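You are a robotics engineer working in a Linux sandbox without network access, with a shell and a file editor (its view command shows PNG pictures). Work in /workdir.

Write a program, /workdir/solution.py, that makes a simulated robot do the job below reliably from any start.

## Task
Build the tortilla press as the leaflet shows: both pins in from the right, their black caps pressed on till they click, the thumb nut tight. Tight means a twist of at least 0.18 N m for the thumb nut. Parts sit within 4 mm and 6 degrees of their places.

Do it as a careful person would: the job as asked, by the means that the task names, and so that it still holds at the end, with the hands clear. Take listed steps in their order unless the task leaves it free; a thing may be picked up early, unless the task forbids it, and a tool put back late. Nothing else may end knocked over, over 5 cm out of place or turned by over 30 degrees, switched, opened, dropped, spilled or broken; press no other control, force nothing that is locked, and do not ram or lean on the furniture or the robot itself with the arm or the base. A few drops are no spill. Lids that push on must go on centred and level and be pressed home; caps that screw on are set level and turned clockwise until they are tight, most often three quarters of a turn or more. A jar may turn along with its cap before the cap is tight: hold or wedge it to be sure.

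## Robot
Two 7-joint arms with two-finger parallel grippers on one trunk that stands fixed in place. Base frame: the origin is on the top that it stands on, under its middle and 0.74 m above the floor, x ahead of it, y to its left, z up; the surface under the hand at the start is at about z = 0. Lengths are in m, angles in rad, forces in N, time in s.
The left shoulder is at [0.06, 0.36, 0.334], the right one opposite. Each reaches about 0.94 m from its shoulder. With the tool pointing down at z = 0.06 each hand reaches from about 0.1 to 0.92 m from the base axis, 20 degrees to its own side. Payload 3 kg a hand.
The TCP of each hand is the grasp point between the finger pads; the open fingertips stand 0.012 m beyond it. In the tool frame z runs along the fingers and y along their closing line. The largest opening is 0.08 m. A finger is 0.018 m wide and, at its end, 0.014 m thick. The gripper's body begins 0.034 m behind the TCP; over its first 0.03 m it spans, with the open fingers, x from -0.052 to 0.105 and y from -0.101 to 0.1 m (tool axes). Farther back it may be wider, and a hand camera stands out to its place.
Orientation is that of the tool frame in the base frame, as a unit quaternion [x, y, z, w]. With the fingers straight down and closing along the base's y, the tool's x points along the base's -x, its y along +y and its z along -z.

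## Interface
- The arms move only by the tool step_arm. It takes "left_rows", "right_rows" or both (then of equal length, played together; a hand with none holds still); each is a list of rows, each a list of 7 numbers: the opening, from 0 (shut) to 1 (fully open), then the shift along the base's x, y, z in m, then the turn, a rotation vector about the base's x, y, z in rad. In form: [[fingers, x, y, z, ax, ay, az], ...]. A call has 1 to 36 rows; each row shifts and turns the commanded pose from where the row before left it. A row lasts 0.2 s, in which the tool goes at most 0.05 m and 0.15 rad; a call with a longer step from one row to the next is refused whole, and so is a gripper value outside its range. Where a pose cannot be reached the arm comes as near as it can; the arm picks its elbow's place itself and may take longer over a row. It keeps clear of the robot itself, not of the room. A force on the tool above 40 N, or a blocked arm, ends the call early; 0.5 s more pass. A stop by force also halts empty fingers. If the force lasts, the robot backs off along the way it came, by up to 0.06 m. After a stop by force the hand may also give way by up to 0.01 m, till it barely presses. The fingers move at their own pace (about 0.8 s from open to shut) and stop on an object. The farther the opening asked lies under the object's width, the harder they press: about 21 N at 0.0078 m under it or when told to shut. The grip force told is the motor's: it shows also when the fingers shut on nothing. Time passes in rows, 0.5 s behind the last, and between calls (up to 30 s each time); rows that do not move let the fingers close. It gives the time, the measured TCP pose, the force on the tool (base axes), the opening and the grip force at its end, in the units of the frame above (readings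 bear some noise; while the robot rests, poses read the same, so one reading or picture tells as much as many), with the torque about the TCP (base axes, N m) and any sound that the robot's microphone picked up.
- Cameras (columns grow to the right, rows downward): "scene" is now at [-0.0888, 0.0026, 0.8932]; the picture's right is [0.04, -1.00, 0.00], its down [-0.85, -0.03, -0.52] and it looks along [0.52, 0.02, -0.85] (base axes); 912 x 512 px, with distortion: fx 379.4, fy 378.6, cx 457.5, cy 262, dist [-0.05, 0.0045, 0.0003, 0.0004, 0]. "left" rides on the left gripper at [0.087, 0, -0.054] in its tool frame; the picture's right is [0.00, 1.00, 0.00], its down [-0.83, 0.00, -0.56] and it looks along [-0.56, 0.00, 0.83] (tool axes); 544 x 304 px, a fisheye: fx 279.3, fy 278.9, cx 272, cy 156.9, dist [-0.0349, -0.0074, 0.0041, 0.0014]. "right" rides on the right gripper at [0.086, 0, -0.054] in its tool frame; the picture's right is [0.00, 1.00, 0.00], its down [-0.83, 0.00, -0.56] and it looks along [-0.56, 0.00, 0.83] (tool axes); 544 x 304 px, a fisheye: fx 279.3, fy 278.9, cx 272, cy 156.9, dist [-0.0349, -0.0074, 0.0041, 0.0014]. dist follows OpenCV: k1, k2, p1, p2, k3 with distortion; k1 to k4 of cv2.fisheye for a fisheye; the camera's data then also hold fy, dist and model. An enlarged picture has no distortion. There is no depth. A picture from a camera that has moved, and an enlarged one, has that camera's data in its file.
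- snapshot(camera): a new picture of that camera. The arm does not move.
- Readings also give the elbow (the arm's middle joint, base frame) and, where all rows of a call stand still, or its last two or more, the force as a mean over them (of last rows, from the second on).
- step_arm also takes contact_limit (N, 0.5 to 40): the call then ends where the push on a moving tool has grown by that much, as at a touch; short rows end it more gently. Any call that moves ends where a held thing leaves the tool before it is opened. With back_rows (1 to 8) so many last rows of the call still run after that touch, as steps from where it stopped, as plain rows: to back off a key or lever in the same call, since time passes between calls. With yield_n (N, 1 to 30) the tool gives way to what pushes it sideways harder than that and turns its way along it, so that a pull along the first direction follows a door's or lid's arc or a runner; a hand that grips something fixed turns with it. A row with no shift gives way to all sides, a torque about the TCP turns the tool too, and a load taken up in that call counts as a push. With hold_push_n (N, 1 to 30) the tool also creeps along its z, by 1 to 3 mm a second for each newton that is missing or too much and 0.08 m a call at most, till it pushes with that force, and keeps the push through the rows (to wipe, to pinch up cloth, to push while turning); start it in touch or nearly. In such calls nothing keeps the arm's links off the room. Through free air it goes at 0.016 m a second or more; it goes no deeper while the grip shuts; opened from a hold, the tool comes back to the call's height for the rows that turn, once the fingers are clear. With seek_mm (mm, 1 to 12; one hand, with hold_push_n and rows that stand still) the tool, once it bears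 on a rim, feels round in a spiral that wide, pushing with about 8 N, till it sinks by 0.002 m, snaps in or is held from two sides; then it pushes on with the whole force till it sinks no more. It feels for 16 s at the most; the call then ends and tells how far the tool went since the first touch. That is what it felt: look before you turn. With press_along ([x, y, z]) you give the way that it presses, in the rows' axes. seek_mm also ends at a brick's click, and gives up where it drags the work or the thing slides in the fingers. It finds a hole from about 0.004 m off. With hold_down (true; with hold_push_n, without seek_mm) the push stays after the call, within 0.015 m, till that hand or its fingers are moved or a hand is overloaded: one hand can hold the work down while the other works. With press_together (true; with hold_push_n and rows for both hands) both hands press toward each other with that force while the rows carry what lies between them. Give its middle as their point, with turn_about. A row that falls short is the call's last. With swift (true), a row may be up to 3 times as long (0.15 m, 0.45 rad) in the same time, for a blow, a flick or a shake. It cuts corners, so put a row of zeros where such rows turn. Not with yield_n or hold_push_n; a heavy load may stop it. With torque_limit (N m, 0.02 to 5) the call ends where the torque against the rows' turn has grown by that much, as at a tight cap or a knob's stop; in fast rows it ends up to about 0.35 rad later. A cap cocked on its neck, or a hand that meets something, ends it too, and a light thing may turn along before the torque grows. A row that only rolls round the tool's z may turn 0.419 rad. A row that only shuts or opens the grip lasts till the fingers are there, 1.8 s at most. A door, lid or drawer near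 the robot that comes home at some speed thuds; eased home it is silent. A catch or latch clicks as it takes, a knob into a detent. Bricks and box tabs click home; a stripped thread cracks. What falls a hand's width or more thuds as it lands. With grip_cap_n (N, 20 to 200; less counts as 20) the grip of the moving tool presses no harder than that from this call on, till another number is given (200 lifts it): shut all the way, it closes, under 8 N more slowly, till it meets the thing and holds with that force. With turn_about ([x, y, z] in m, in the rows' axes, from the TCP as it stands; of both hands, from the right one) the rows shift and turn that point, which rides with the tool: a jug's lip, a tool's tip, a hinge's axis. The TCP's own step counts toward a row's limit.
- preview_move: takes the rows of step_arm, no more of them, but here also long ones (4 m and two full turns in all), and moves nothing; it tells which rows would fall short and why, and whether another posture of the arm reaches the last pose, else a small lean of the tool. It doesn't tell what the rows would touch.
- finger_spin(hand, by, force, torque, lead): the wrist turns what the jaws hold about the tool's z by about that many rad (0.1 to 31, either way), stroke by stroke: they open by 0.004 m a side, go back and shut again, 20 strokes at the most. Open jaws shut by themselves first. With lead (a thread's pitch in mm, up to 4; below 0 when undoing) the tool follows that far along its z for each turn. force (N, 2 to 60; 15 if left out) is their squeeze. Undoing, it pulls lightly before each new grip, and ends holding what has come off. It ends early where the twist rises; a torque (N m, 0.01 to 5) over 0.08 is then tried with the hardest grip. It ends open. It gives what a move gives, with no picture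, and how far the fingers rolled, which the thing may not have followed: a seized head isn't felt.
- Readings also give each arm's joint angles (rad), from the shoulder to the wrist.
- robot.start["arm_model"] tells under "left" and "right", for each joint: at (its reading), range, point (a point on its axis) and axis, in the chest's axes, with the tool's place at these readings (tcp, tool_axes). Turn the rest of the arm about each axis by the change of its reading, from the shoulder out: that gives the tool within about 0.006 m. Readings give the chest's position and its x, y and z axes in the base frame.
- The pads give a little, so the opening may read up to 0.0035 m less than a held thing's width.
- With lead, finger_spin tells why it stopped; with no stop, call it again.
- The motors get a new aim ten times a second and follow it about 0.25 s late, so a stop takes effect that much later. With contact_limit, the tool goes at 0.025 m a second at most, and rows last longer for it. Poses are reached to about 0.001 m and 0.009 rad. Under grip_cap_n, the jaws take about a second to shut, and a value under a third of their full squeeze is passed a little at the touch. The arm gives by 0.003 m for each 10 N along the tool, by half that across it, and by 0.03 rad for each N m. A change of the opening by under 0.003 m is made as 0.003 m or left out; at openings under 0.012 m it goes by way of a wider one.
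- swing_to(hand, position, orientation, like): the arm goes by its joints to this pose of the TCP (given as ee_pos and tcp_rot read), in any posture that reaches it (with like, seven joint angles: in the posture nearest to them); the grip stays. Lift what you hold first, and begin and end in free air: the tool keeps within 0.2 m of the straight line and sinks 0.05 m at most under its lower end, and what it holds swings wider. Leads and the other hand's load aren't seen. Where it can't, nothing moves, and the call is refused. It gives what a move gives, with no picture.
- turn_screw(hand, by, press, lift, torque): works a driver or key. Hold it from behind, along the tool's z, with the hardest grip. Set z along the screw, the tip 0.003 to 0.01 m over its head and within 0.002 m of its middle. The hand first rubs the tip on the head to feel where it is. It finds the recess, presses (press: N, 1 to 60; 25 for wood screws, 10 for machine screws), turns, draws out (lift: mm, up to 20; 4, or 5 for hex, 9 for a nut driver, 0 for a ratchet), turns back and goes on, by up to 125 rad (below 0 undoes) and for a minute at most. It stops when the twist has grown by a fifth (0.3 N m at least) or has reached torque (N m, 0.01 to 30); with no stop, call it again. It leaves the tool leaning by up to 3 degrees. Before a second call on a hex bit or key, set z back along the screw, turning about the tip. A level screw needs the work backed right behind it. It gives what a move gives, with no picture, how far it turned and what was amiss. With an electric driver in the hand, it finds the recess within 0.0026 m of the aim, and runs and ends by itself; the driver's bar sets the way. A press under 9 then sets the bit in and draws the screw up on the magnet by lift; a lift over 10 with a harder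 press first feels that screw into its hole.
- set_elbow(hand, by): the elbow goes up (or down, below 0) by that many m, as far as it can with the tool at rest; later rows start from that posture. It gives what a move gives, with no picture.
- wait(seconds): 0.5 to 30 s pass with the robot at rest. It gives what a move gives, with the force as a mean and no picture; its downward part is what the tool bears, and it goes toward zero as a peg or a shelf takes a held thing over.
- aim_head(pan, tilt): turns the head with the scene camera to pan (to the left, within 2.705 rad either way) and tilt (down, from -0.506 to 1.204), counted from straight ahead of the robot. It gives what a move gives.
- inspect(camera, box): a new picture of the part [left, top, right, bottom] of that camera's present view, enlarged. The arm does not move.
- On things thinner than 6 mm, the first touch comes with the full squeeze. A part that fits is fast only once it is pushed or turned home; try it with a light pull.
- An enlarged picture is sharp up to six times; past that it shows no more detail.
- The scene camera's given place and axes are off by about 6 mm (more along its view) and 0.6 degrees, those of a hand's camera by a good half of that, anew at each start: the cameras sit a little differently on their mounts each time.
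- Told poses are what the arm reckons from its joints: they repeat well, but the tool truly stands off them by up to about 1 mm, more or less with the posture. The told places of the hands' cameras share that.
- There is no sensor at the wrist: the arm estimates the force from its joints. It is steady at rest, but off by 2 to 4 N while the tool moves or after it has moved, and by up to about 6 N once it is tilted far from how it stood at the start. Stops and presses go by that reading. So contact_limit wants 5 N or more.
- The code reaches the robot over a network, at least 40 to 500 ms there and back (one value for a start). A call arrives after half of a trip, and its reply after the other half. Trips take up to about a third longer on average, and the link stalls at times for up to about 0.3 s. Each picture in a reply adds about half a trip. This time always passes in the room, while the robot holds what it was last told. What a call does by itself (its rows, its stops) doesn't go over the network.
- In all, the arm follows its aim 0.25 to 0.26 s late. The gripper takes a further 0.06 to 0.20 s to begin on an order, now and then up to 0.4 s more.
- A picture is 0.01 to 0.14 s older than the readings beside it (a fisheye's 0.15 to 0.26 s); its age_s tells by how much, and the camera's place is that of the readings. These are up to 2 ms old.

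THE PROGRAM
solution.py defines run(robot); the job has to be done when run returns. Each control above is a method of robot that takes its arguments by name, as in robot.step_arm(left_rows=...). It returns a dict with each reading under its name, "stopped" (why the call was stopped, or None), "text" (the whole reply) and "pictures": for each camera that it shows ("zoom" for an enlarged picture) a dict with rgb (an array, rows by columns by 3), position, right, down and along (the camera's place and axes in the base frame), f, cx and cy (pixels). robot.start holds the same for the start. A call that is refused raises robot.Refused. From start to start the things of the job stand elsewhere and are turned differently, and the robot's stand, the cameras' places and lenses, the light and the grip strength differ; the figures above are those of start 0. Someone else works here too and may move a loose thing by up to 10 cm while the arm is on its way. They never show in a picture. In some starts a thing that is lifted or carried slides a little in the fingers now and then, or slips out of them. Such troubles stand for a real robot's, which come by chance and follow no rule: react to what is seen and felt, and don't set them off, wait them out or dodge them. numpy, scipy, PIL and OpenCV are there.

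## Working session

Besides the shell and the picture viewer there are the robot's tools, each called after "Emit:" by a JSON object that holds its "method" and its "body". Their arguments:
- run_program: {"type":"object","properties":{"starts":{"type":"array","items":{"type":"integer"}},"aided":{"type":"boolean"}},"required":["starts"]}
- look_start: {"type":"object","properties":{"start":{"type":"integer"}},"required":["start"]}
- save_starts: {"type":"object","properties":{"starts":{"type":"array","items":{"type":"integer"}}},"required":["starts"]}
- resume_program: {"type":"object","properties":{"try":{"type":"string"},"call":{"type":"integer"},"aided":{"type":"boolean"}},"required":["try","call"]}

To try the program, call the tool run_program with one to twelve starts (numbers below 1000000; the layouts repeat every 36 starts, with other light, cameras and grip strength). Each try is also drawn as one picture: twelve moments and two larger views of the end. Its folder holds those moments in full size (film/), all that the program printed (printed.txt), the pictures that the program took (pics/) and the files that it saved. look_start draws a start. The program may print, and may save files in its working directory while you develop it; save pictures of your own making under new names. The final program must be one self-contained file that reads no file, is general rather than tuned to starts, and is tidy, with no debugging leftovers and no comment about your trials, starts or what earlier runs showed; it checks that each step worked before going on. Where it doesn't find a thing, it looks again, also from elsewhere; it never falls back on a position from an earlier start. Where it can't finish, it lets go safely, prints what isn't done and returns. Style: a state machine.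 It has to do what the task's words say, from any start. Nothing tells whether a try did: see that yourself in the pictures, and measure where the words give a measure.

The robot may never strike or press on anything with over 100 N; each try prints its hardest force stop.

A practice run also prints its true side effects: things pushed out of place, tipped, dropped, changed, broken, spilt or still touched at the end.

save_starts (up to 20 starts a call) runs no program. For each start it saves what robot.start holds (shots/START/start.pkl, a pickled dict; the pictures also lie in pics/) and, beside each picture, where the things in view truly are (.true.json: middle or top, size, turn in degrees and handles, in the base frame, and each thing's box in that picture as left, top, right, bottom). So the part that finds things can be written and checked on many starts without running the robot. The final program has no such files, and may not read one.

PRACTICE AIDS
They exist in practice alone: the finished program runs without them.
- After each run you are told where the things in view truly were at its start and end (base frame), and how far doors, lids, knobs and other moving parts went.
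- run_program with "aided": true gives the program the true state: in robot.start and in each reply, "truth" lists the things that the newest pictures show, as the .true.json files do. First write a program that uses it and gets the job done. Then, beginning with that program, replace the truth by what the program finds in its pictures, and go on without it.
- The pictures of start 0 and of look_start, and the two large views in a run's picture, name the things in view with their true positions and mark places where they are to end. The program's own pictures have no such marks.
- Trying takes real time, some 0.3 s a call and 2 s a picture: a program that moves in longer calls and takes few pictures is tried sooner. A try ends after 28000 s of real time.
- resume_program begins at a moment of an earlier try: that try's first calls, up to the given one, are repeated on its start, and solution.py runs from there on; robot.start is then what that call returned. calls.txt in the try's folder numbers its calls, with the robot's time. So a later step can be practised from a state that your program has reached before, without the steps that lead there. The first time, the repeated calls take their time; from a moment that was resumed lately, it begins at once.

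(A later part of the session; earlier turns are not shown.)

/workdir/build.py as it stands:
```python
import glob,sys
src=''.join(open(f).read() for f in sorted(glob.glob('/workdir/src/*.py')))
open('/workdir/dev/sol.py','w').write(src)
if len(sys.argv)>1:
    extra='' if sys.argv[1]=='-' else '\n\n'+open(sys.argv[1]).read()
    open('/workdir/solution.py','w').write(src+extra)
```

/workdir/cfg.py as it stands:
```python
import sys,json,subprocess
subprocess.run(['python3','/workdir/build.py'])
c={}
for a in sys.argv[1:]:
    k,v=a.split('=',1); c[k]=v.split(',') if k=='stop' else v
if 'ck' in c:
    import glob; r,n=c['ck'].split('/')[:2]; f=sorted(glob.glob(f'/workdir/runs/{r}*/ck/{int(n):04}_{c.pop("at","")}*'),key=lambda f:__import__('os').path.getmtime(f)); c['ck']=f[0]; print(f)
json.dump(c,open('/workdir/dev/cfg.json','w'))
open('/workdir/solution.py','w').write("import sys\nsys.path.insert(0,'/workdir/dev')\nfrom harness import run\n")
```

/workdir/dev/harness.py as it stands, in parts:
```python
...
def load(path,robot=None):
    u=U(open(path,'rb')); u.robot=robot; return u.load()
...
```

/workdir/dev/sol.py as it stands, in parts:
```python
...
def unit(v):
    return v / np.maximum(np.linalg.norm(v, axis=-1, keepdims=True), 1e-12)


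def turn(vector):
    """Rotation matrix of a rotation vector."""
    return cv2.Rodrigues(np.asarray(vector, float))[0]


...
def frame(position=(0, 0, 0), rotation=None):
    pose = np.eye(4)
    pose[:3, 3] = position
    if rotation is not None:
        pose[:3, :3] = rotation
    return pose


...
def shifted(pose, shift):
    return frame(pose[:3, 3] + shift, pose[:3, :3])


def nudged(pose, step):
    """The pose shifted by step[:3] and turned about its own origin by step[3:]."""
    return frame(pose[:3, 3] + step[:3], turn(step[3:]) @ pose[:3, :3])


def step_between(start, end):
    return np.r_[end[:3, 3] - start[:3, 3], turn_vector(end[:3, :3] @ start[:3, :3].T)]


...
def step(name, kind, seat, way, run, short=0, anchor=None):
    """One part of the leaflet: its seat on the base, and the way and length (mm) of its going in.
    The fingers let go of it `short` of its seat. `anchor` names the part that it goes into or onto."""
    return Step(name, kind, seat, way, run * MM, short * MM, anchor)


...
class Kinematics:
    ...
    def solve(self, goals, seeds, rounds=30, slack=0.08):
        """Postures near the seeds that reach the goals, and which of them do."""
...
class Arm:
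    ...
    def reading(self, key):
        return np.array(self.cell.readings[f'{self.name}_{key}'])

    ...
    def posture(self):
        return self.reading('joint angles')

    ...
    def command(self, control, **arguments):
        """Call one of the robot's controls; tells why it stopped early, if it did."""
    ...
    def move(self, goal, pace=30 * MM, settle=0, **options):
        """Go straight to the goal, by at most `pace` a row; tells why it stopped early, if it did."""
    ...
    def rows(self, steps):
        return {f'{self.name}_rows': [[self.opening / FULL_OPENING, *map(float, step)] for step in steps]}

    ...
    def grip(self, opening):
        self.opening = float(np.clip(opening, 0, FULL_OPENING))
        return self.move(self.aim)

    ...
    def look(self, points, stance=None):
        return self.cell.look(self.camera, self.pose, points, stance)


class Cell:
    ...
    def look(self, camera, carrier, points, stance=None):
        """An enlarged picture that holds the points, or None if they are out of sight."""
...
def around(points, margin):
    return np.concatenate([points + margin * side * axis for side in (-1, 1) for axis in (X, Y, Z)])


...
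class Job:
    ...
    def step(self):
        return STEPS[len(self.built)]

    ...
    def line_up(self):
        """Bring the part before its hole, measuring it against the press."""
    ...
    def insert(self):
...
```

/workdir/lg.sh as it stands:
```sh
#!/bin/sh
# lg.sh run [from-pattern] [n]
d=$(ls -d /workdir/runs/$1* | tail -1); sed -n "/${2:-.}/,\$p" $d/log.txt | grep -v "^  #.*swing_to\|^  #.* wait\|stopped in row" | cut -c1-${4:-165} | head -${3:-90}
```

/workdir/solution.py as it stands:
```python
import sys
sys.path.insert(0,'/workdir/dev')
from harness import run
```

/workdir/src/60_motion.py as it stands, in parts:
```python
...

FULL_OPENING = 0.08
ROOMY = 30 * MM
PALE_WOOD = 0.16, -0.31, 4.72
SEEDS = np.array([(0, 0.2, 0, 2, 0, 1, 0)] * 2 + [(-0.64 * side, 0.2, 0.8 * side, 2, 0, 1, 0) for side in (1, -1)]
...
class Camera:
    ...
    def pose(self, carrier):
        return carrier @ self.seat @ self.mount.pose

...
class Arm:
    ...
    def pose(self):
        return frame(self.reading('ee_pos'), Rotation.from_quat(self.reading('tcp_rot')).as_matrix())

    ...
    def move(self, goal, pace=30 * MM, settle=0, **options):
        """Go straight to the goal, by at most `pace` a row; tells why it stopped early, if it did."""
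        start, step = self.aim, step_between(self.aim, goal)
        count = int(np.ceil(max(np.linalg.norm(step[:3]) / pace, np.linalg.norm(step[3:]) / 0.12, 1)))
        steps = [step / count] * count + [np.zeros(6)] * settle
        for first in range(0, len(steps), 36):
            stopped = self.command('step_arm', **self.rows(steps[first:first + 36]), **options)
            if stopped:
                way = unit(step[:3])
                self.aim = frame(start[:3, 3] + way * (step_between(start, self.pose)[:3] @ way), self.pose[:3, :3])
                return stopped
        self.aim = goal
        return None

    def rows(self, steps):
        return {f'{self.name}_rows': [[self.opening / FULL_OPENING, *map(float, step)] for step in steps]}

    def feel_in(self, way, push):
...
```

```bash
cd /workdir && ./lg.sh 025 . 140 190
```

```text
   load True 0.97 d [ 0.2 -0.7  0.1] [ 0.1 -0.1  0. ]
   register 0.62 149/300 800/1226 d [ 0.3 -0.1  0.7] [-0.  -0.  -0.1] at [481.2  23.9   0.4] head [0.5 0.1 0.2]
   confirm red grip 0.85 0.83/0.73/0.5 0.87/0.59/0.6 off [ 0.9 -3.4 -0.7] [0.3 0.  0. ]
  #563 t954 r 6r [  0.7  -0.6 -39.1]  -> [590.   20.4 168.6] F[ 1.3  0.5 -1.4] w26.7 
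   load True 0.96 d [-0.   0.6 -0.1] [-0. -0.  0.]
   register 0.65 136/242 696/1073 d [ 0.  -0.5 -0.5] [-0.   0.   0.1] at [481.2  23.4  -0.1] head [ 0.4 -0.4  0.1]
   confirm red grip 0.67 0.66/0.45/0.6 0.00/0.00/0.0 off [-0.1 -3.2  0.2] [-1.1 -1.3  0. ]
  #566 t957 r 5r [-1.2  0.1 -0.6]  -> [588.8  21.  168.1] F[ 1.4  0.2 -1.4] w26.7 
  #567 t959 r 4r [-0.  -0.  -5.4] {'contact_limit': 8} -> [588.9  20.9 163.1] F[ 1.3  0.  -1.5] w26.7 
q [ 0.6   0.51  0.02  1.81 -0.02  0.82 -0.09] range -3.64774 2.07694 sign 0.9999999999999997 grasp [-0.3 -0.6  7.4] [ 0. -0. -1.] T [-0.09  0.28 -0.16] G 30.6
home [590.   23.2 145.8] nut [589.5  20.6 155.7]
  #568 t960 r 16r [ 0.   0.  -0.4] {'torque_limit': 0.08} -> [589.1  20.6 162.7] F[ 0.5  0.9 -0.8] w26.7 STOP
T [-0.15  0.15 -0.01] q7 0.072
[[ 0.71  0.52 -0.1   1.8   0.06  0.83  0.59]
 [ 0.23  0.56  0.44  1.79 -0.31  0.86 -2.32]] [ True  True]
  #569 t961 r 1r [0. 0. 0.]  -> [588.7  21.  162.3] F[ 0.4  1.  -0.1] w39.8 
  #570 t963 r 5r [1.4 2.3 0.1]  -> [590.4  22.8 163. ] F[ 1.1 -0.1 -0.7] w39.8 
  #571 t965 r 9r [ 0.   0.  -0.4]  -> [590.2  23.5 162.8] F[ 0.9  0.  -0.7] w39.8 
  #572 t966 r 1r [0. 0. 0.]  -> [590.5  23.1 162.8] F[ 0.9  0.  -0.7] w26.5 
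  #573 t968 r 18r [0. 0. 0.] {'torque_limit': 0.08} -> [590.7  23.8 162.8] F[ 1.6  0.5 -0.2] w26.5 STOP
T [-0.04  0.21 -0.2 ] [-0.05  0.13 -0.21] q7 -0.105
  #574 t969 r 1r [0. 0. 0.]  -> [590.7  23.8 162.8] F[ 1.4  0.5 -0.2] w39.5 
  #575 t971 r 7r [0. 0. 0.]  -> [590.7  24.6 162.9] F[ 1.2 -0.2 -0.3] w39.5 
  #577 t973 r 5r [0. 0. 0.]  -> [590.8  24.3 162.6] F[ 1.3  0.  -0.1] w39.5 
  #578 t974 r 1r [0. 0. 0.]  -> [590.9  24.3 163.2] F[ 1.8 -0.2  0.5] w27.0 
T0 [-0.02  0.24 -0.13] 31.2
  #579 t975 r 3r [0. 0. 0.]  -> [591.1  24.  163.2] F[ 1.3 -0.1  0. ] w27.0 
T [-0.11  0.18 -0.14] 31.3
  #580 t976 r 3r [0. 0. 0.]  -> [591.1  24.1 163.2] F[1.1 0.8 0. ] w27.0 
T [-0.08  0.18 -0.1 ] 30.9
  #581 t978 r 3r [0. 0. 0.]  -> [591.2  23.9 163.2] F[ 1.3  0.8 -0.1] w27.0 
T [-0.13  0.13 -0.09] 31.8
  #582 t979 r 3r [0. 0. 0.]  -> [590.9  24.1 163.2] F[1.1 0.2 0. ] w27.0 
T [-0.14  0.04  0.05] 30.3
  #583 t980 r 3r [0. 0. 0.]  -> [590.8  24.2 163.2] F[1.2 0.2 0.4] w27.0 
T [-0.12  0.1  -0.02] 31.1
  #584 t981 r 3r [0. 0. 0.]  -> [591.   24.  163.2] F[ 0.8  0.1 -0.3] w27.0 
T [-0.06  0.22 -0.02] 30.5
  #585 t983 r 3r [0. 0. 0.]  -> [591.1  23.8 163.2] F[1.2 0.  0. ] w27.0 
T [-0.03  0.28 -0.09] 31.5
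  #586 t984 r 3r [0. 0. 0.]  -> [591.   24.  163.1] F[ 1.  -0.1 -0.7] w27.0 
T [ 0.04  0.19 -0.1 ] 30.8
  #587 t985 r 3r [0. 0. 0.]  -> [591.1  23.7 163.1] F[ 1.1  0.1 -0.5] w27.0 
T [-0.02  0.25  0.03] 30.4
  #588 t986 r 3r [0. 0. 0.]  -> [591.1  23.6 163.1] F[ 1.5  0.4 -0.6] w27.0 
T [-0.12  0.37 -0.01] 30.6
  #589 t988 r 3r [0. 0. 0.]  -> [591.1  24.8 163.1] F[ 1.7 -0.1  0. ] w27.0 
T [-0.09  0.37 -0.06] 31.2
  #590 t989 r 3r [0. 0. 0.]  -> [590.9  23.6 163. ] F[ 1.7 -0.3  0.6] w27.0 
T [-0.08  0.3  -0.02] 30.8
  #591 t990 r 3r [0. 0. 0.]  -> [590.8  23.5 162.9] F[ 1.7 -0.3  0.9] w27.0 
T [-0.01  0.24  0.06] 31.1
  #592 t991 r 3r [0. 0. 0.]  -> [590.8  23.4 162.9] F[1.1 0.7 1. ] w27.0 
T [-0.08  0.07  0.09] 31.1
  #594 t993 r 3r [0. 0. 0.]  -> [590.9  23.6 163. ] F[1.5 0.6 0.8] w27.0 
back T [-0.15  0.08 -0.04]
  #595 t994 r 3r [0. 0. 0.]  -> [590.9  23.7 163. ] F[2.  0.4 0.7] w27.0 
back T [-0.15  0.07 -0.05]
  #596 t995 r 3r [0. 0. 0.]  -> [590.9  23.9 163.1] F[1.2 0.8 0.6] w27.0 
back T [-0.2  -0.03 -0.19]
  #597 t996 r 3r [0. 0. 0.]  -> [591.   23.9 163.1] F[1.2 1.  0. ] w27.0 
back T [-0.22 -0.01 -0.11]
  #598 t998 r 3r [0. 0. 0.]  -> [590.   24.1 162.9] F[1.8 0.7 0.5] w27.0 
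back T [-0.14  0.05 -0.01]
  #599 t999 r 3r [0. 0. 0.]  -> [590.1  24.  162.9] F[1.7 0.4 0.4] w27.0 
back T [-0.12  0.09 -0.01]
  #600 t1000 r 3r [0. 0. 0.]  -> [590.1  24.2 162.9] F[1.4 0.2 0.5] w27.0 
back T [-0.02  0.13 -0.01]
  #601 t1001 r 3r [0. 0. 0.]  -> [590.1  23.5 163. ] F[1.7 0.9 0.1] w27.0 
back T [ 0.02  0.16 -0.02]
  #602 t1003 r 3r [0. 0. 0.]  -> [590.3  23.4 163.1] F[1.8 0.4 0. ] w27.0 
back T [-0.05  0.18  0.08]
  #603 t1004 r 3r [0. 0. 0.]  -> [590.1  23.8 163.1] F[ 2.   0.2 -0.3] w27.0 
back T [ 0.13  0.23 -0.02]
  #604 t1005 r 3r [0. 0. 0.]  -> [590.2  23.7 163.1] F[2.  0.5 0.1] w27.0 
back T [-0.05  0.14  0.  ]
  #605 t1006 r 3r [0. 0. 0.]  -> [590.2  23.8 163.2] F[ 2.2  0.4 -0.2] w27.0 
back T [ 0.02  0.08 -0.04]
  #606 t1008 r 3r [0. 0. 0.]  -> [590.2  24.2 163.2] F[ 2.   0.2 -0.5] w27.0 
back T [0.02 0.07 0.02]
  #607 t1009 r 3r [0. 0. 0.]  -> [590.4  23.8 163.2] F[ 1.1  0.6 -0.4] w27.0 
back T [-0.02  0.09 -0.01]
  #609 t1010 r 1r [0. 0. 0.]  -> [590.4  23.8 163.2] F[ 1.1  0.5 -0.5] w50.0 
  #610 t1011 r 2r [ 0.  0. 50.]  -> [590.9  23.6 212.6] F[ 1.8 -0.6  0.4] w50.0 
```

```bash
cd /workdir && cat > exp/n1.py <<'EOF'
job.line_up(); job.insert()
arm=job.arm; m=arm.model
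T=lambda: float(arm.reading('wrist_torque')[2].round(3))
nut=job.part; held=arm.load.grasp; arm.load=None
base=job.world.base.pose; home=(base@job.step.seat)[:3,3]; log('home',mm(home),'nut',mm(nut.position))
def rolled(p,a,dz=0): return nudged(p,np.r_[0,0,-dz,0,0,-a])
room=m.high[6]-arm.posture[6]-0.25
a=min(room,100*DEG); z=arm.aim[2,3]; total=a
arm.move(rolled(arm.aim,a,0.4*MM))
mids=np.array([frame((*home[:2],z-1*MM),base[:3,:3]@turn(Z*k*np.pi)@turn(Y*np.pi)) for k in (0,1)])
qs,ok=m.solve(mids,np.array([arm.posture]*2))
k=np.where(ok,np.abs(qs[:,6]-(m.low[6]+m.high[6])/2),9).argmin(); mid=mids[k]
arm.grip(0.038); arm.move(mid)
def stroke(half,**o):
    global mid,total
    mid=rolled(mid,0,1.25*MM*half/np.pi)
    arm.move(rolled(mid,-half)); t0=T(); arm.grip(0); t1=T()
    s=arm.move(rolled(mid,half),settle=2,**o); t2=T(); f=arm.force; total+=2*half+step_between(arm.pose,rolled(mid,half))[5]
    arm.grip(0.038); t3=T()
    log(f'TW total {total:.2f} T {t0} {t1} {t2} {t3} twist {t2-t3:.3f} dF',(f-arm.force).round(1),bool(s)); return t2-t3
while total<37: stroke(50*DEG,torque_limit=0.3)
n=0
for i in range(30):
    if abs(stroke(10*DEG))>0.12: n+=1
    if n>=4: break
arm.move(mid); arm.look(around(home[None],50*MM))
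stroke(25*DEG)
arm.move(mid); arm.look(around(home[None],50*MM))
for i in range(5): stroke(-2*DEG*(i+1))
arm.grip(0.05); arm.move(shifted(arm.aim,Z*0.05))
EOF
python3 cfg.py ck=023/560 at=line_up exp=/workdir/exp/n1.py
```

```text
['/workdir/runs/023_start2/ck/0560_line_up.pkl']
```

Emit:
{"method": "resume_program", "body": {"try": "023_start2", "call": 560}}

```text
start 2: the program ran to its end; ended at 1378 s after 244 calls; force stops 0; side effects: none; picture: runs/026_start2/film.png
truly, at the start (base frame, m): short post middle [0.64, -0.148, 0.029], turned -14.0 degrees; tall post middle [0.585, -0.211, 0.058], turned 92.0 degrees; short post middle [0.645, -0.318, 0.029], turned 10.0 degrees; tall post middle [0.583, -0.151, 0.058], turned 92.0 degrees; press plate middle [0.432, -0.268, 0.027], turned -174.0 degrees; dowel middle [0.333, 0.186, 0.024], turned 67.0 degrees; dowel middle [0.297, 0.357, 0.018], turned -55.0 degrees; pressure block middle [0.435, 0.254, 0.013], turned 90.0 degrees; press lever middle [0.5, 0.29, 0.038], turned -180.0 degrees; red grip middle [0.344, 0.266, 0.021], turned -25.0 degrees; long pin middle [0.62, 0.288, 0.022], turned 78.0 degrees; short pin middle [0.565, 0.256, 0.022], turned 87.0 degrees; thumb nut middle [0.314, 0.432, 0.009], turned -75.0 degrees; pin cap middle [0.645, -0.279, 0.015], turned 92.0 degrees; pin cap middle [0.608, -0.09, 0.009], turned 10.0 degrees; pin board middle [0.49, 0.284, 0.012], turned 90.0 degrees
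truly, at the end (base frame, m): short post middle [0.578, -0.045, 0.037], turned -90.0 degrees; tall post middle [0.377, 0.047, 0.064], turned 91.0 degrees; short post middle [0.578, 0.091, 0.037], turned 90.0 degrees; tall post middle [0.378, 0.0, 0.064], turned 91.0 degrees; press plate middle [0.501, 0.023, 0.053], turned 90.0 degrees; dowel middle [0.485, -0.015, 0.076], turned 22.0 degrees; dowel middle [0.485, 0.061, 0.076], turned -93.0 degrees; pressure block middle [0.485, 0.023, 0.081], turned 90.0 degrees; press lever middle [0.48, 0.035, 0.12], turned 96.0 degrees; red grip middle [0.582, 0.046, 0.124], turned -71.0 degrees; long pin middle [0.578, 0.022, 0.042], turned 67.0 degrees; short pin middle [0.377, 0.023, 0.099], turned 3.0 degrees; thumb nut middle [0.582, 0.046, 0.145], turned 9.0 degrees; pin cap middle [0.578, -0.069, 0.042], turned 180.0 degrees; pin cap middle [0.379, -0.021, 0.099], turned -177.0 degrees; press base middle [0.476, 0.023, 0.016], turned 90.0 degrees
```

```bash
cd /workdir && grep "TW\|Trace\|Error" runs/026*/log.txt; tail -3 runs/026*/log.txt
```

```text
TW total 3.49 T -0.05 -0.03 -0.03 -0.01 twist -0.020 dF [ 0.3  0.2 -0.1] False
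TW total 5.24 T 0.02 0.02 -0.12 -0.12 twist 0.000 dF [0.  0.  0.1] False
TW total 6.98 T 0.08 0.08 -0.13 -0.11 twist -0.020 dF [-0.3  0.2  0.5] False
TW total 8.73 T -0.08 -0.05 -0.17 -0.17 twist 0.000 dF [0.  0.  0.3] False
TW total 10.47 T -0.11 -0.12 -0.11 -0.08 twist -0.030 dF [-0.2  0.3  0.1] False
TW total 12.22 T -0.05 -0.05 -0.04 -0.06 twist 0.020 dF [ 0.1 -0.3  0. ] False
TW total 13.96 T 0.12 0.09 0.06 0.09 twist -0.030 dF [0. 0. 0.] False
TW total 15.71 T 0.07 0.07 0.09 0.11 twist -0.020 dF [-0.3  0.2  0.1] False
TW total 17.46 T -0.07 -0.08 -0.05 -0.01 twist -0.040 dF [ 0.  -0.2  0.3] False
TW total 19.20 T -0.04 0.0 -0.12 -0.12 twist 0.000 dF [0.  0.  0.1] False
TW total 20.95 T 0.03 0.04 0.04 0.02 twist 0.020 dF [-0.1 -0.2  0.3] False
TW total 22.69 T 0.0 0.01 -0.01 -0.01 twist 0.000 dF [-0.1  0.   0.2] False
TW total 24.43 T 0.06 0.03 0.01 0.03 twist -0.020 dF [-0.1 -0.2 -0.4] False
TW total 26.18 T -0.05 -0.06 -0.01 0.04 twist -0.050 dF [-0.1  0.2  0.1] False
TW total 27.92 T -0.18 -0.16 0.0 0.01 twist -0.010 dF [-0.1  0.1  0.2] False
TW total 29.67 T -0.15 -0.14 -0.07 -0.04 twist -0.030 dF [-0.2  0.1  0.1] False
TW total 31.42 T -0.08 -0.08 -0.02 0.01 twist -0.030 dF [-0.2  0.1 -0.1] False
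TW total 33.16 T -0.03 -0.01 -0.08 -0.03 twist -0.050 dF [-0.2  0.2  0.1] False
TW total 34.91 T 0.01 0.05 0.01 0.03 twist -0.020 dF [-0.2  0.4  0.4] False
TW total 36.65 T -0.1 -0.08 0.08 0.11 twist -0.030 dF [-0.4  0.2  0.1] False
TW total 38.40 T 0.01 0.03 -0.08 -0.06 twist -0.020 dF [-0.2  0.3  0.3] False
TW total 38.75 T 0.0 -0.03 -0.09 -0.08 twist -0.010 dF [0.  0.1 0.2] False
TW total 39.10 T 0.0 0.04 0.01 -0.02 twist 0.030 dF [ 0.  -0.2  0.1] False
TW total 39.44 T 0.09 0.06 0.05 0.06 twist -0.010 dF [-0.3  0.2  0.1] False
TW total 39.79 T -0.05 -0.06 0.07 -0.06 twist 0.130 dF [ 0.  -0.6 -0.2] False
TW total 40.13 T -0.11 -0.12 -0.05 -0.19 twist 0.140 dF [ 0.4 -0.8  0.2] False
TW total 40.48 T -0.16 -0.13 0.12 0.0 twist 0.120 dF [ 1.1 -0.8  0.3] False
TW total 40.82 T -0.07 -0.06 0.09 -0.02 twist 0.110 dF [ 0.8 -0.3  0.5] False
TW total 41.17 T -0.14 -0.1 0.24 0.13 twist 0.110 dF [ 0.9 -0.7  1. ] False
TW total 41.51 T -0.08 -0.05 0.03 -0.01 twist 0.040 dF [ 0.4 -0.7  0.4] False
TW total 41.86 T -0.01 0.02 0.05 -0.05 twist 0.100 dF [ 1.  -0.7  0.5] False
TW total 42.21 T -0.11 -0.09 0.11 0.01 twist 0.100 dF [ 1.1 -0.5  0.8] False
TW total 42.56 T 0.02 0.05 0.08 0.01 twist 0.070 dF [ 1.  -0.5  0.7] False
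TW total 42.90 T 0.04 0.06 0.1 -0.01 twist 0.110 dF [ 1.  -0.6  1. ] False
TW total 43.25 T 0.02 0.06 0.08 0.03 twist 0.050 dF [ 0.5 -0.8  1.1] False
TW total 43.60 T -0.14 -0.11 0.13 0.02 twist 0.110 dF [ 0.7 -0.6  0.1] False
TW total 43.95 T 0.03 0.06 0.03 -0.06 twist 0.090 dF [ 0.7 -0.3  0.1] False
TW total 44.30 T -0.08 -0.04 0.15 0.07 twist 0.080 dF [ 0.7 -0.5  0.8] False
TW total 44.65 T -0.06 -0.03 0.07 0.01 twist 0.060 dF [ 0.9 -0.3  0.3] False
TW total 44.99 T 0.01 0.04 0.02 -0.04 twist 0.060 dF [ 1.8 -0.4  0.2] False
TW total 45.34 T 0.01 0.0 0.05 -0.02 twist 0.070 dF [ 0.7 -0.5  0.7] False
TW total 45.68 T -0.16 -0.15 -0.02 -0.09 twist 0.070 dF [ 1.5 -0.6  0.3] False
TW total 46.03 T -0.07 -0.06 -0.06 -0.13 twist 0.070 dF [ 2.  -0.6  0.6] False
TW total 46.37 T -0.32 -0.28 0.03 -0.06 twist 0.090 dF [ 1.2 -0.4  0.5] False
TW total 46.72 T -0.05 -0.01 0.0 -0.05 twist 0.050 dF [ 1.  -0.5  0.6] False
TW total 47.07 T -0.09 -0.08 -0.13 -0.17 twist 0.040 dF [ 0.7 -0.4  0.2] False
TW total 47.42 T -0.12 -0.12 -0.02 -0.1 twist 0.080 dF [ 1.2 -1.1  0.3] False
TW total 47.77 T -0.1 -0.06 -0.14 -0.18 twist 0.040 dF [ 1.8 -0.3  0.6] False
TW total 48.12 T -0.04 -0.02 -0.17 -0.25 twist 0.080 dF [ 1.9 -0.5  0.6] False
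TW total 48.47 T -0.08 -0.05 0.25 0.23 twist 0.020 dF [ 0.6 -0.3 -0.1] False
TW total 48.82 T -0.04 0.01 0.0 -0.05 twist 0.050 dF [ 1.2 -0.6  1.2] False
TW total 49.58 T -0.12 -0.16 -0.1 0.01 twist -0.110 dF [-4.5 -0.2 -1.4] True
TW total 49.51 T -0.02 -0.09 -0.1 -0.13 twist 0.030 dF [ 2.6 -0.1  1.1] False
TW total 49.37 T -0.2 -0.08 -0.05 -0.2 twist 0.150 dF [ 0.7 -0.3  0. ] False
TW total 49.16 T -0.24 -0.24 -0.12 -0.17 twist 0.050 dF [ 1.7 -0.5  0.1] False
TW total 48.88 T -0.08 -0.05 0.02 -0.14 twist 0.160 dF [ 0.4 -0.1  0.4] False
TW total 48.53 T -0.21 -0.13 -0.01 -0.14 twist 0.130 dF [0.4 0.4 0.1] False
TW total 48.53 T -0.21 -0.13 -0.01 -0.14 twist 0.130 dF [0.4 0.4 0.1] False
  #803 t1376 r 1r [0. 0. 0.]  -> [601.   22.1 167.3] F[ 5.6  0.6 -0.1] w49.8 
  #804 t1378 r 2r [ 0.  0. 50.]  -> [594.   22.6 213.6] F[0.9 0.7 0.5] w50.0 
```

```bash
cd /workdir && grep -n "" runs/026*/log.txt | sed -n '115,150p' | cut -c1-170; echo ...; tail -52 runs/026*/log.txt | cut -c1-190; ls runs/026*/pics | tail -4
```

```text
115:  #652 t1177 r 1r [0. 0. 0.]  -> [590.8  23.5 162.2] F[ 2.1 -0.1  0.2] w26.7 
116:  #653 t1181 r 17r [0. 0. 0.] {'torque_limit': 0.3} -> [590.8  23.5 161.6] F[ 1.6  0.3 -0.3] w26.7 
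117:  #654 t1182 r 1r [0. 0. 0.]  -> [590.8  23.4 161.5] F[ 1.8  0.  -0.6] w37.7 
118:TW total 38.40 T 0.01 0.03 -0.08 -0.06 twist -0.020 dF [-0.2  0.3  0.3] False
119:  #655 t1185 r 9r [ 0.   0.  -0.1]  -> [590.7  23.6 162.1] F[ 0.8 -0.4 -1.5] w37.7 
120:  #656 t1186 r 1r [0. 0. 0.]  -> [590.9  23.4 162.1] F[ 0.7 -0.4 -1.4] w26.7 
121:  #657 t1188 r 5r [0. 0. 0.]  -> [590.8  23.5 162. ] F[ 1.6  0.4 -0.2] w26.2 
122:  #658 t1189 r 1r [0. 0. 0.]  -> [590.8  23.5 162. ] F[ 1.6  0.3 -0.4] w38.2 
123:TW total 38.75 T 0.0 -0.03 -0.09 -0.08 twist -0.010 dF [0.  0.1 0.2] False
124:  #659 t1190 r 3r [ 0.   0.  -0.1]  -> [590.6  23.8 161.8] F[ 2.1 -0.4  0.4] w38.2 
125:  #660 t1191 r 1r [0. 0. 0.]  -> [590.7  23.7 161.8] F[ 2.  -0.5  0.4] w26.5 
126:  #661 t1193 r 5r [0. 0. 0.]  -> [590.5  23.9 161.8] F[ 2.2 -0.2  0.2] w26.2 
127:  #662 t1194 r 1r [0. 0. 0.]  -> [590.5  23.9 161.8] F[2.2 0.  0.1] w38.2 
128:TW total 39.10 T 0.0 0.04 0.01 -0.02 twist 0.030 dF [ 0.  -0.2  0.1] False
129:  #663 t1195 r 3r [ 0.   0.  -0.1]  -> [590.5  23.3 161.7] F[1.1 0.2 0.4] w38.2 
130:  #664 t1196 r 1r [0. 0. 0.]  -> [590.6  23.3 161.7] F[1.1 0.3 0.4] w26.7 
131:  #665 t1198 r 5r [0. 0. 0.]  -> [590.4  23.5 161.5] F[ 1.   1.2 -0.7] w26.7 
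132:  #666 t1199 r 1r [0. 0. 0.]  -> [590.4  23.5 161.6] F[ 1.3  1.  -0.8] w37.7 
133:TW total 39.44 T 0.09 0.06 0.05 0.06 twist -0.010 dF [-0.3  0.2  0.1] False
134:  #667 t1200 r 3r [ 0.   0.  -0.1]  -> [590.8  23.5 162.5] F[1.8 0.2 0.2] w37.7 
135:  #668 t1202 r 1r [0. 0. 0.]  -> [590.9  23.5 162.6] F[1.8 0.8 0.5] w26.2 
136:  #669 t1203 r 5r [0. 0. 0.]  -> [590.8  23.5 162.4] F[2.3 0.1 0.4] w26.5 
137:  #670 t1204 r 1r [0. 0. 0.]  -> [590.8  23.5 162.4] F[2.3 0.7 0.6] w38.5 
138:TW total 39.79 T -0.05 -0.06 0.07 -0.06 twist 0.130 dF [ 0.  -0.6 -0.2] False
139:  #671 t1206 r 3r [ 0.   0.  -0.1]  -> [589.9  23.5 162.1] F[ 1.4  0.  -0.1] w38.5 
140:  #672 t1207 r 1r [0. 0. 0.]  -> [590.1  23.3 162.2] F[1.4 0.2 0.2] w26.7 
141:  #673 t1208 r 5r [0. 0. 0.]  -> [590.7  23.8 162. ] F[1.8 0.2 0.6] w26.2 
142:  #674 t1209 r 1r [0. 0. 0.]  -> [590.7  23.7 162. ] F[1.4 1.  0.4] w38.2 
143:TW total 40.13 T -0.11 -0.12 -0.05 -0.19 twist 0.140 dF [ 0.4 -0.8  0.2] False
144:  #675 t1211 r 3r [ 0.   0.  -0.1]  -> [590.8  23.6 162. ] F[2.3 0.8 0.7] w38.2 
145:  #676 t1212 r 1r [0. 0. 0.]  -> [590.6  23.8 161.8] F[2.2 0.5 0.7] w26.7 
146:  #677 t1214 r 5r [0. 0. 0.]  -> [590.8  23.8 162. ] F[ 2.3 -0.5  0.4] w26.2 
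147:  #678 t1215 r 1r [0. 0. 0.]  -> [590.8  23.8 161.9] F[1.2 0.3 0.1] w38.2 
148:TW total 40.48 T -0.16 -0.13 0.12 0.0 twist 0.120 dF [ 1.1 -0.8  0.3] False
149:  #679 t1216 r 3r [ 0.   0.  -0.1]  -> [590.8  23.9 162.1] F[0.7 0.5 0.1] w38.2 
150:  #680 t1217 r 1r [0. 0. 0.]  -> [590.8  23.9 161.8] F[0.8 0.6 0. ] w26.7 
...
  #762 t1321 r 1r [0. 0. 0.]  -> [590.6  23.7 161.7] F[ 1.4 -0.3  0.8] w38.2 
TW total 47.77 T -0.1 -0.06 -0.14 -0.18 twist 0.040 dF [ 1.8 -0.3  0.6] False
  #763 t1322 r 3r [ 0.   0.  -0.1]  -> [590.7  23.8 161.7] F[ 1.3 -0.6  0.8] w38.2 
  #764 t1323 r 1r [0. 0. 0.]  -> [590.7  23.9 161.8] F[ 1.4 -0.5  0.9] w26.7 
  #765 t1325 r 5r [0. 0. 0.]  -> [590.7  24.  162.1] F[ 3.6 -0.8  0.6] w26.2 
  #766 t1326 r 1r [0. 0. 0.]  -> [590.6  24.  162. ] F[ 1.7 -0.3  0. ] w38.2 
TW total 48.12 T -0.04 -0.02 -0.17 -0.25 twist 0.080 dF [ 1.9 -0.5  0.6] False
  #767 t1327 r 3r [ 0.   0.  -0.1]  -> [590.8  23.6 162. ] F[ 1.8 -0.5  0.3] w38.2 
  #768 t1328 r 1r [0. 0. 0.]  -> [590.8  23.8 162.1] F[ 2.2 -0.6  0.3] w26.7 
  #769 t1330 r 5r [0. 0. 0.]  -> [590.7  24.  162.5] F[2.1 0.1 0.3] w26.2 
  #770 t1331 r 1r [0. 0. 0.]  -> [590.8  24.2 161.4] F[1.5 0.4 0.4] w38.2 
TW total 48.47 T -0.08 -0.05 0.25 0.23 twist 0.020 dF [ 0.6 -0.3 -0.1] False
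  #771 t1332 r 3r [ 0.   0.  -0.1]  -> [590.8  24.1 161.8] F[1.5 1.  0.9] w38.2 
  #772 t1334 r 1r [0. 0. 0.]  -> [590.9  23.9 162. ] F[1.7 1.1 1.1] w26.7 
  #773 t1335 r 5r [0. 0. 0.]  -> [590.8  24.  162.2] F[ 2.7 -0.7  1.2] w26.2 
  #774 t1336 r 1r [0. 0. 0.]  -> [590.7  24.  162.1] F[ 1.5 -0.1  0. ] w38.2 
TW total 48.82 T -0.04 0.01 0.0 -0.05 twist 0.050 dF [ 1.2 -0.6  1.2] False
  #775 t1337 r 2r [0. 0. 0.]  -> [590.6  24.2 162. ] F[ 1.9 -0.4  1. ] w38.2 
  #777 t1339 r 4r [ 0.   0.  -0.2]  -> [590.8  23.7 162. ] F[1.8 0.3 1.1] w38.2 
  #778 t1340 r 1r [0. 0. 0.]  -> [590.6  24.  162. ] F[2.  0.4 1.1] w26.2 
  #779 t1342 r 10r [0. 0. 0.]  -> [595.6  22.5 163.5] F[ 6.4 -0.8 -0.1] w0.0 STOP
      stopped in row 7 (right hand): the held thing left the tool; the commanded pose is now the measured one
  #780 t1344 r 1r [0. 0. 0.]  -> [599.1  21.2 165.3] F[10.9 -0.6  1.3] w37.5 
TW total 49.58 T -0.12 -0.16 -0.1 0.01 twist -0.110 dF [-4.5 -0.2 -1.4] True
  #781 t1345 r 3r [0. 0. 0.]  -> [595.2  22.3 164. ] F[ 7.4 -0.3  1.4] w38.0 
  #783 t1346 r 1r [0. 0. 0.]  -> [595.6  22.5 164. ] F[ 7.7 -0.6  0.9] w38.0 
  #784 t1348 r 1r [0. 0. 0.]  -> [596.3  22.7 163.4] F[ 7.4 -0.2  0.6] w0.0 
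  #785 t1349 r 3r [0. 0. 0.]  -> [595.9  22.9 164.1] F[ 8.4 -0.2  0.8] w0.0 
  #786 t1351 r 1r [0. 0. 0.]  -> [597.6  22.1 164.1] F[ 5.8 -0.1 -0.3] w38.0 
TW total 49.51 T -0.02 -0.09 -0.1 -0.13 twist 0.030 dF [ 2.6 -0.1  1.1] False
  #787 t1352 r 1r [0. 0. 0.]  -> [595.3  22.6 163.4] F[ 6.6  0.  -0.5] w38.0 
  #788 t1353 r 1r [0. 0. 0.]  -> [595.9  22.8 163.5] F[ 7.5 -0.4 -0.3] w0.0 
  #789 t1354 r 4r [0. 0. 0.]  -> [596.3  23.2 163.7] F[ 7.9 -0.3 -0.1] w0.0 
  #790 t1356 r 1r [0. 0. 0.]  -> [597.6  22.8 163.8] F[ 7.2  0.  -0.1] w38.0 
TW total 49.37 T -0.2 -0.08 -0.05 -0.2 twist 0.150 dF [ 0.7 -0.3  0. ] False
  #791 t1357 r 2r [0. 0. 0.]  -> [594.9  22.3 163.2] F[ 5.8 -0.4  0.1] w38.0 
  #792 t1358 r 1r [0. 0. 0.]  -> [595.7  22.5 164.3] F[ 7.9 -0.8  0.6] w0.0 
  #793 t1360 r 4r [0. 0. 0.]  -> [595.9  22.7 163.9] F[ 8.8 -1.9  1.1] w0.0 
  #794 t1362 r 1r [0. 0. 0.]  -> [598.3  21.6 163.7] F[ 7.1 -1.4  1. ] w38.0 
TW total 49.16 T -0.24 -0.24 -0.12 -0.17 twist 0.050 dF [ 1.7 -0.5  0.1] False
  #795 t1363 r 3r [0.  0.  0.1]  -> [594.6  23.  162.8] F[ 5.5 -0.1  0.1] w38.0 
  #796 t1364 r 1r [0. 0. 0.]  -> [595.7  22.7 164.1] F[ 7.8 -0.3  0.8] w0.0 
  #797 t1366 r 5r [0. 0. 0.]  -> [596.1  22.  164. ] F[ 7.8 -0.6  0.4] w0.0 
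  #798 t1368 r 1r [0. 0. 0.]  -> [598.7  21.4 164.6] F[ 7.4 -0.5  0. ] w38.0 
TW total 48.88 T -0.08 -0.05 0.02 -0.14 twist 0.160 dF [ 0.4 -0.1  0.4] False
  #799 t1370 r 3r [0.  0.  0.1]  -> [594.4  23.  163.2] F[ 3.9 -0.5  0.2] w38.0 
  #800 t1371 r 1r [0. 0. 0.]  -> [595.6  22.4 163.7] F[ 6.4 -0.9  0.6] w0.0 
  #801 t1372 r 5r [0. 0. 0.]  -> [596.2  22.7 164.9] F[8.8 1.  0.5] w0.0 
  #802 t1374 r 1r [0. 0. 0.]  -> [599.2  22.3 166.6] F[8.4 0.6 0.4] w38.0 
TW total 48.53 T -0.21 -0.13 -0.01 -0.14 twist 0.130 dF [0.4 0.4 0.1] False
  #803 t1376 r 1r [0. 0. 0.]  -> [601.   22.1 167.3] F[ 5.6  0.6 -0.1] w49.8 
  #804 t1378 r 2r [ 0.  0. 50.]  -> [594.   22.6 213.6] F[0.9 0.7 0.5] w50.0 
845_zoom.json
845_zoom.png
851_zoom.json
851_zoom.png
```

```bash
cd /workdir && sed -n '8,42p' runs/026*/log.txt | cut -c1-150
```

```text
  #566 t958 r 5r [-1.2  0.2 -0.5]  -> [588.7  20.6 168.2] F[ 1.3 -0.1 -1. ] w26.7 
  #567 t959 r 4r [ 0.  -0.  -5.4] {'contact_limit': 8} -> [588.8  20.5 162.7] F[ 1.5  0.2 -0.5] w26.7 
home [590.   23.4 146. ] nut [589.5  20.2 155.3]
  #568 t963 r 15r [ 0.   0.  -0.4]  -> [588.8  21.2 163.1] F[ 1.3 -0.1 -0.9] w26.7 
  #569 t964 r 1r [0. 0. 0.]  -> [588.7  21.3 163.2] F[ 1.3  0.  -0.7] w37.7 
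  #570 t966 r 9r [ 1.4  2.5 -0.6]  -> [590.6  23.7 161.5] F[-0.3  0.4 -1.3] w37.7 
  #571 t968 r 8r [ 0.   0.  -0.3]  -> [590.5  23.8 162. ] F[ 0.8  0.  -0.2] w37.7 
  #572 t970 r 1r [0. 0. 0.]  -> [590.5  23.7 162. ] F[ 0.7 -0.1 -0.1] w27.0 
  #573 t974 r 17r [0. 0. 0.] {'torque_limit': 0.3} -> [590.6  23.9 161.7] F[ 1.   0.1 -0.3] w27.0 
  #574 t975 r 1r [0. 0. 0.]  -> [590.6  23.9 161.6] F[ 0.7 -0.1 -0.2] w38.0 
TW total 3.49 T -0.05 -0.03 -0.03 -0.01 twist -0.020 dF [ 0.3  0.2 -0.1] False
  #575 t979 r 15r [ 0.   0.  -0.3]  -> [590.5  24.2 161.7] F[ 1.  -0.1 -0.4] w38.0 
  #576 t980 r 1r [0. 0. 0.]  -> [590.5  24.1 161.6] F[ 0.7  0.  -0.4] w26.5 
  #577 t984 r 17r [0. 0. 0.] {'torque_limit': 0.3} -> [590.5  23.6 161.6] F[ 1.6  0.1 -0.5] w26.5 
  #578 t985 r 1r [0. 0. 0.]  -> [590.5  23.6 161.6] F[ 1.6  0.1 -0.6] w37.5 
TW total 5.24 T 0.02 0.02 -0.12 -0.12 twist 0.000 dF [0.  0.  0.1] False
  #579 t988 r 15r [ 0.   0.  -0.3]  -> [590.6  24.4 162.4] F[ 1.5 -0.3  0.1] w37.5 
  #580 t990 r 1r [0. 0. 0.]  -> [590.6  24.4 162.3] F[ 1.3 -0.3  0.2] w27.2 
  #581 t994 r 17r [0. 0. 0.] {'torque_limit': 0.3} -> [590.5  23.9 162.1] F[ 1.6 -0.3  0.4] w27.2 
  #582 t995 r 1r [0. 0. 0.]  -> [590.5  23.9 162. ] F[ 1.9 -0.5 -0.1] w38.2 
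TW total 6.98 T 0.08 0.08 -0.13 -0.11 twist -0.020 dF [-0.3  0.2  0.5] False
  #583 t998 r 15r [ 0.   0.  -0.3]  -> [591.   23.6 161.7] F[ 1.   0.2 -0.4] w38.2 
  #584 t1000 r 1r [0. 0. 0.]  -> [590.9  23.7 161.7] F[ 1.   0.1 -0.2] w27.0 
  #585 t1004 r 17r [0. 0. 0.] {'torque_limit': 0.3} -> [590.6  23.9 161.5] F[ 1.9  0.5 -0.8] w27.0 
  #586 t1005 r 1r [0. 0. 0.]  -> [590.6  23.9 161.4] F[ 1.9  0.5 -1.1] w38.0 
TW total 8.73 T -0.08 -0.05 -0.17 -0.17 twist 0.000 dF [0.  0.  0.3] False
  #587 t1009 r 15r [ 0.   0.  -0.3]  -> [590.6  23.6 162. ] F[ 1.7 -0.1 -0.9] w38.0 
  #588 t1010 r 1r [0. 0. 0.]  -> [590.6  23.7 162.1] F[ 1.8 -0.2 -0.8] w26.7 
  #589 t1015 r 17r [0. 0. 0.] {'torque_limit': 0.3} -> [590.6  23.9 161.8] F[ 1.1  0.9 -0.5] w26.5 
  #590 t1016 r 1r [0. 0. 0.]  -> [590.6  23.8 161.7] F[ 1.3  0.6 -0.6] w37.5 
TW total 10.47 T -0.11 -0.12 -0.11 -0.08 twist -0.030 dF [-0.2  0.3  0.1] False
  #591 t1019 r 15r [ 0.   0.  -0.3]  -> [590.3  23.7 161.9] F[1.  0.  0.4] w37.5 
  #592 t1021 r 1r [0. 0. 0.]  -> [590.2  23.8 162. ] F[0.9 0.1 0.5] w27.2 
  #593 t1025 r 17r [0. 0. 0.] {'torque_limit': 0.3} -> [590.6  24.1 161.7] F[ 0.9  0.2 -0.6] w27.2 
  #594 t1026 r 1r [0. 0. 0.]  -> [590.6  24.1 161.6] F[ 0.8  0.5 -0.6] w38.2 
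```

```bash
cd /workdir && cat > exp/n2.py <<'EOF'
arm=job.cell.right
def t(step,n=30):
    p=arm.pose; arm.command('step_arm',**arm.rows([np.array(step)]*n+[np.zeros(6)]*6)); d=step_between(p,arm.pose); log('TT',np.array(step)*n*1000,(d*1000).round(1))
t([0,0,0.00004,0,0,0]); t([0,0,0.00004,0,0,0]); t([0,0,0.00014,0,0,0]); t([0,0,-0.00016,0,0,0]); t([0,0,0.00002,0,0,0]);t([0,0,0.00002,0,0,0]);t([0,0,0.00002,0,0,0])
t([0,0,0.00004,0,0,0.03]); t([0,0,0.00014,0,0,-0.03]); t([0,0,0.00034,0,0,0.03]); t([0,0,-0.00064,0,0,-0.03])
t([0.00004,0.001,0,0,0,0]);t([0.00004,-0.001,0,0,0,0]);t([0.00014,0.001,0,0,0,0])
t([0,0.001,0,0.0004,0,0]);t([0,-0.001,0,-0.0014,0,0]);t([0,0.001,0,0.00004,0,0]);t([0,0,0,0.0004,0,0.03]);t([0,0,0,0.0014,0,-0.03])
EOF
python3 cfg.py exp=/workdir/exp/n2.py
```

```text
(no output)
```

Emit:
{"method": "run_program", "body": {"starts": [2]}}

```text
start 2: the program ran to its end; ended at 149 s after 19 calls; force stops 0; side effects: none; picture: runs/027_start2/film.png
truly, at the start (base frame, m): short post middle [0.64, -0.148, 0.029], turned -14.0 degrees; tall post middle [0.585, -0.211, 0.058], turned 92.0 degrees; short post middle [0.645, -0.318, 0.029], turned 10.0 degrees; tall post middle [0.583, -0.151, 0.058], turned 92.0 degrees; press plate middle [0.432, -0.268, 0.027], turned -174.0 degrees; dowel middle [0.333, 0.186, 0.024], turned 67.0 degrees; dowel middle [0.297, 0.357, 0.018], turned -55.0 degrees; pressure block middle [0.435, 0.254, 0.013], turned 90.0 degrees; press lever middle [0.5, 0.29, 0.038], turned -180.0 degrees; red grip middle [0.344, 0.266, 0.021], turned -25.0 degrees; long pin middle [0.62, 0.288, 0.022], turned 78.0 degrees; short pin middle [0.565, 0.256, 0.022], turned 87.0 degrees; thumb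 nut middle [0.314, 0.432, 0.009], turned -75.0 degrees; pin cap middle [0.645, -0.279, 0.015], turned 92.0 degrees; pin cap middle [0.608, -0.09, 0.009], turned 10.0 degrees; pin board middle [0.49, 0.284, 0.012], turned 90.0 degrees
truly, at the end (base frame, m): short post middle [0.64, -0.148, 0.029], turned -14.0 degrees; tall post middle [0.585, -0.211, 0.058], turned 92.0 degrees; short post middle [0.645, -0.318, 0.029], turned 10.0 degrees; tall post middle [0.583, -0.151, 0.058], turned 92.0 degrees; press plate middle [0.432, -0.268, 0.027], turned -174.0 degrees; dowel middle [0.333, 0.186, 0.024], turned 67.0 degrees; dowel middle [0.297, 0.357, 0.018], turned -55.0 degrees; pressure block middle [0.435, 0.254, 0.013], turned 90.0 degrees; press lever middle [0.5, 0.29, 0.038], turned -180.0 degrees; red grip middle [0.344, 0.266, 0.021], turned -25.0 degrees; long pin middle [0.62, 0.288, 0.022], turned 78.0 degrees; short pin middle [0.565, 0.256, 0.022], turned 87.0 degrees; thumb nut middle [0.314, 0.432, 0.009], turned -75.0 degrees; pin cap middle [0.645, -0.279, 0.015], turned 92.0 degrees; pin cap middle [0.608, -0.09, 0.009], turned 10.0 degrees; pin board middle [0.49, 0.284, 0.012], turned 90.0 degrees
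```

```bash
cd /workdir && grep "TT\|Trace\|Error" runs/027*/log.txt
```

```text
TT [0.  0.  1.2 0.  0.  0. ] [0. 0. 0. 0. 0. 0.]
TT [0.  0.  1.2 0.  0.  0. ] [0. 0. 0. 0. 0. 0.]
TT [0.  0.  4.2 0.  0.  0. ] [0.2 0.  3.  0.  0.  0. ]
TT [ 0.   0.  -4.8  0.   0.   0. ] [ 0.   0.2 -6.3  0.   0.   0. ]
TT [0.  0.  0.6 0.  0.  0. ] [0. 0. 0. 0. 0. 0.]
TT [0.  0.  0.6 0.  0.  0. ] [0. 0. 0. 0. 0. 0.]
TT [0.  0.  0.6 0.  0.  0. ] [0. 0. 0. 0. 0. 0.]
TT [  0.    0.    1.2   0.    0.  900. ] [  0.1   0.   -0.1   0.    2.1 897.8]
TT [   0.     0.     4.2    0.     0.  -900. ] [   0.2   -0.2    3.5    2.8   -3.  -895.8]
TT [  0.    0.   10.2   0.    0.  900. ] [ -0.7   0.5   9.1   1.4   1.  900.3]
TT [   0.     0.   -19.2    0.     0.  -900. ] [   0.3   -0.3  -17.7   -2.3    0.9 -904.2]
TT [ 1.2 30.   0.   0.   0.   0. ] [ 0.  30.1 -0.3  0.   0.   0. ]
TT [  1.2 -30.    0.    0.    0.    0. ] [  0.3 -30.1  -0.6   0.    0.    0. ]
TT [ 4.2 30.   0.   0.   0.   0. ] [ 2.8 29.6  0.1  0.   0.   0. ]
TT [ 0. 30.  0. 12.  0.  0.] [-0.5 29.6  0.5  8.   2.   0. ]
TT [  0. -30.   0. -42.   0.   0.] [  0.5 -28.9   0.1 -44.    0.    0. ]
TT [ 0.  30.   0.   1.2  0.   0. ] [-0.1 30.1 -0.3  0.   0.   0. ]
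TT [  0.   0.   0.  12.   0. 900.] [  0.1  -0.4  -0.1  13.9  -1.  902.5]
TT [   0.    0.    0.   42.    0. -900.] [  -0.3    0.     0.3   44.4    4.  -900. ]
```

```bash
cd /workdir && python3 - <<'EOF'
import re
p='src/60_motion.py'; s=open(p).read()
old=s[s.index("        start, step = self.aim, step_between(self.aim, goal)\n"):s.index("    def rows(self, steps):")]
new='''        start, step = self.aim, step_between(self.aim, goal)
        count = int(np.ceil(max(np.linalg.norm(step[:3]) / pace, np.linalg.norm(step[3:]) / 0.12, 1)))
        track = np.round(np.linspace(0, step, count + 1), ROW_DIGITS)
        steps = [*np.diff(track, axis=0), *np.zeros((settle, 6))]
        for first in range(0, len(steps), 36):
            stopped = self.command('step_arm', **self.rows(steps[first:first + 36]), **options)
            if stopped:
                reached, way = step_between(start, self.pose)[:3], unit(step[:3])
                on_line = way * (reached @ way) if 'line' in stopped_text(self.cell.readings) else reached
                self.aim = frame(start[:3, 3] + on_line, self.pose[:3, :3])
                return stopped
        self.aim = nudged(start, track[-1])
        return None

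'''
print(old)
EOF
grep -h -o "stopped in row[^|]*" runs/0[12]*/log.txt | sed 's/row [0-9]*/row N/; s/[0-9.]\+ N/X N/g' | sort | uniq -c | sort -rn | head -20
```

```text
        start, step = self.aim, step_between(self.aim, goal)
        count = int(np.ceil(max(np.linalg.norm(step[:3]) / pace, np.linalg.norm(step[3:]) / 0.12, 1)))
        steps = [step / count] * count + [np.zeros(6)] * settle
        for first in range(0, len(steps), 36):
            stopped = self.command('step_arm', **self.rows(steps[first:first + 36]), **options)
            if stopped:
                way = unit(step[:3])
                self.aim = frame(start[:3, 3] + way * (step_between(start, self.pose)[:3] @ way), self.pose[:3, :3])
                return stopped
        self.aim = goal
        return None


      6 stopped in row N (right hand): the force on the tool changed by as much as was asked
      3 stopped in row N (right hand): touch
      3 stopped in row N (left hand): touch
      2 stopped in row N (right hand): the torque grew by the amount asked; the commanded pose is now the measured one
      1 stopped in row N (right hand): the held thing left the tool; the commanded pose is now the measured one
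      1 stopped in row N (right hand): the force on the tool changed by as much as was asked; the commanded pose now lies on the row's line, as far along as the tool got right joints allow a turn about the tool's z of=[3.316, -3.316] stopped in row 6 (right hand)=the force on the tool changed by as much as was asked; the commanded pose now lies on the row's line, as far along as the tool got
      1 stopped in row N (right hand): the force on the tool changed by as much as was asked; the commanded pose now lies on the row's line, as far along as the tool got
      1 stopped in row N (right hand): it sank and bears again, or is held from two sides; the commanded pose is now the measured one
```

```bash
cd /workdir && python3 - <<'EOF'
p='src/60_motion.py'; s=open(p).read()
old=s[s.index("        start, step = self.aim, step_between(self.aim, goal)\n"):s.index("    def rows(self, steps):")]
new='''        start, step = self.aim, step_between(self.aim, goal)
        count = int(np.ceil(max(np.linalg.norm(step[:3]) / pace, np.linalg.norm(step[3:]) / 0.12, 1)))
        track = np.round(np.linspace(0, step, count + 1), ROW_DIGITS)
        steps = [*np.diff(track, axis=0), *np.zeros((settle, 6))]
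        for first in range(0, len(steps), 36):
            stopped = self.command('step_arm', **self.rows(steps[first:first + 36]), **options)
            if stopped:
                way = unit(step[:3])
                on_line = frame(start[:3, 3] + way * (step_between(start, self.pose)[:3] @ way), self.pose[:3, :3])
                self.aim = on_line if "on the row's line" in self.cell.readings['text'] else self.pose
                return stopped
        self.aim = nudged(start, track[-1])
        return None

'''
s=s.replace(old,new).replace("FULL_OPENING = 0.08\n","FULL_OPENING = 0.08\nROW_DIGITS = 4\n")
open(p,'w').write(s)
p='exp/n1.py'; s=open(p).read()
s=s.replace("z-1*MM","z-0.5*MM").replace("if n>=4: break","if n>=5: break").replace("stroke(25*DEG)\n","stroke(20*DEG)\n")
open(p,'w').write(s)
EOF
python3 cfg.py ck=023/560 at=line_up exp=/workdir/exp/n1.py
```

```text
['/workdir/runs/023_start2/ck/0560_line_up.pkl']
```

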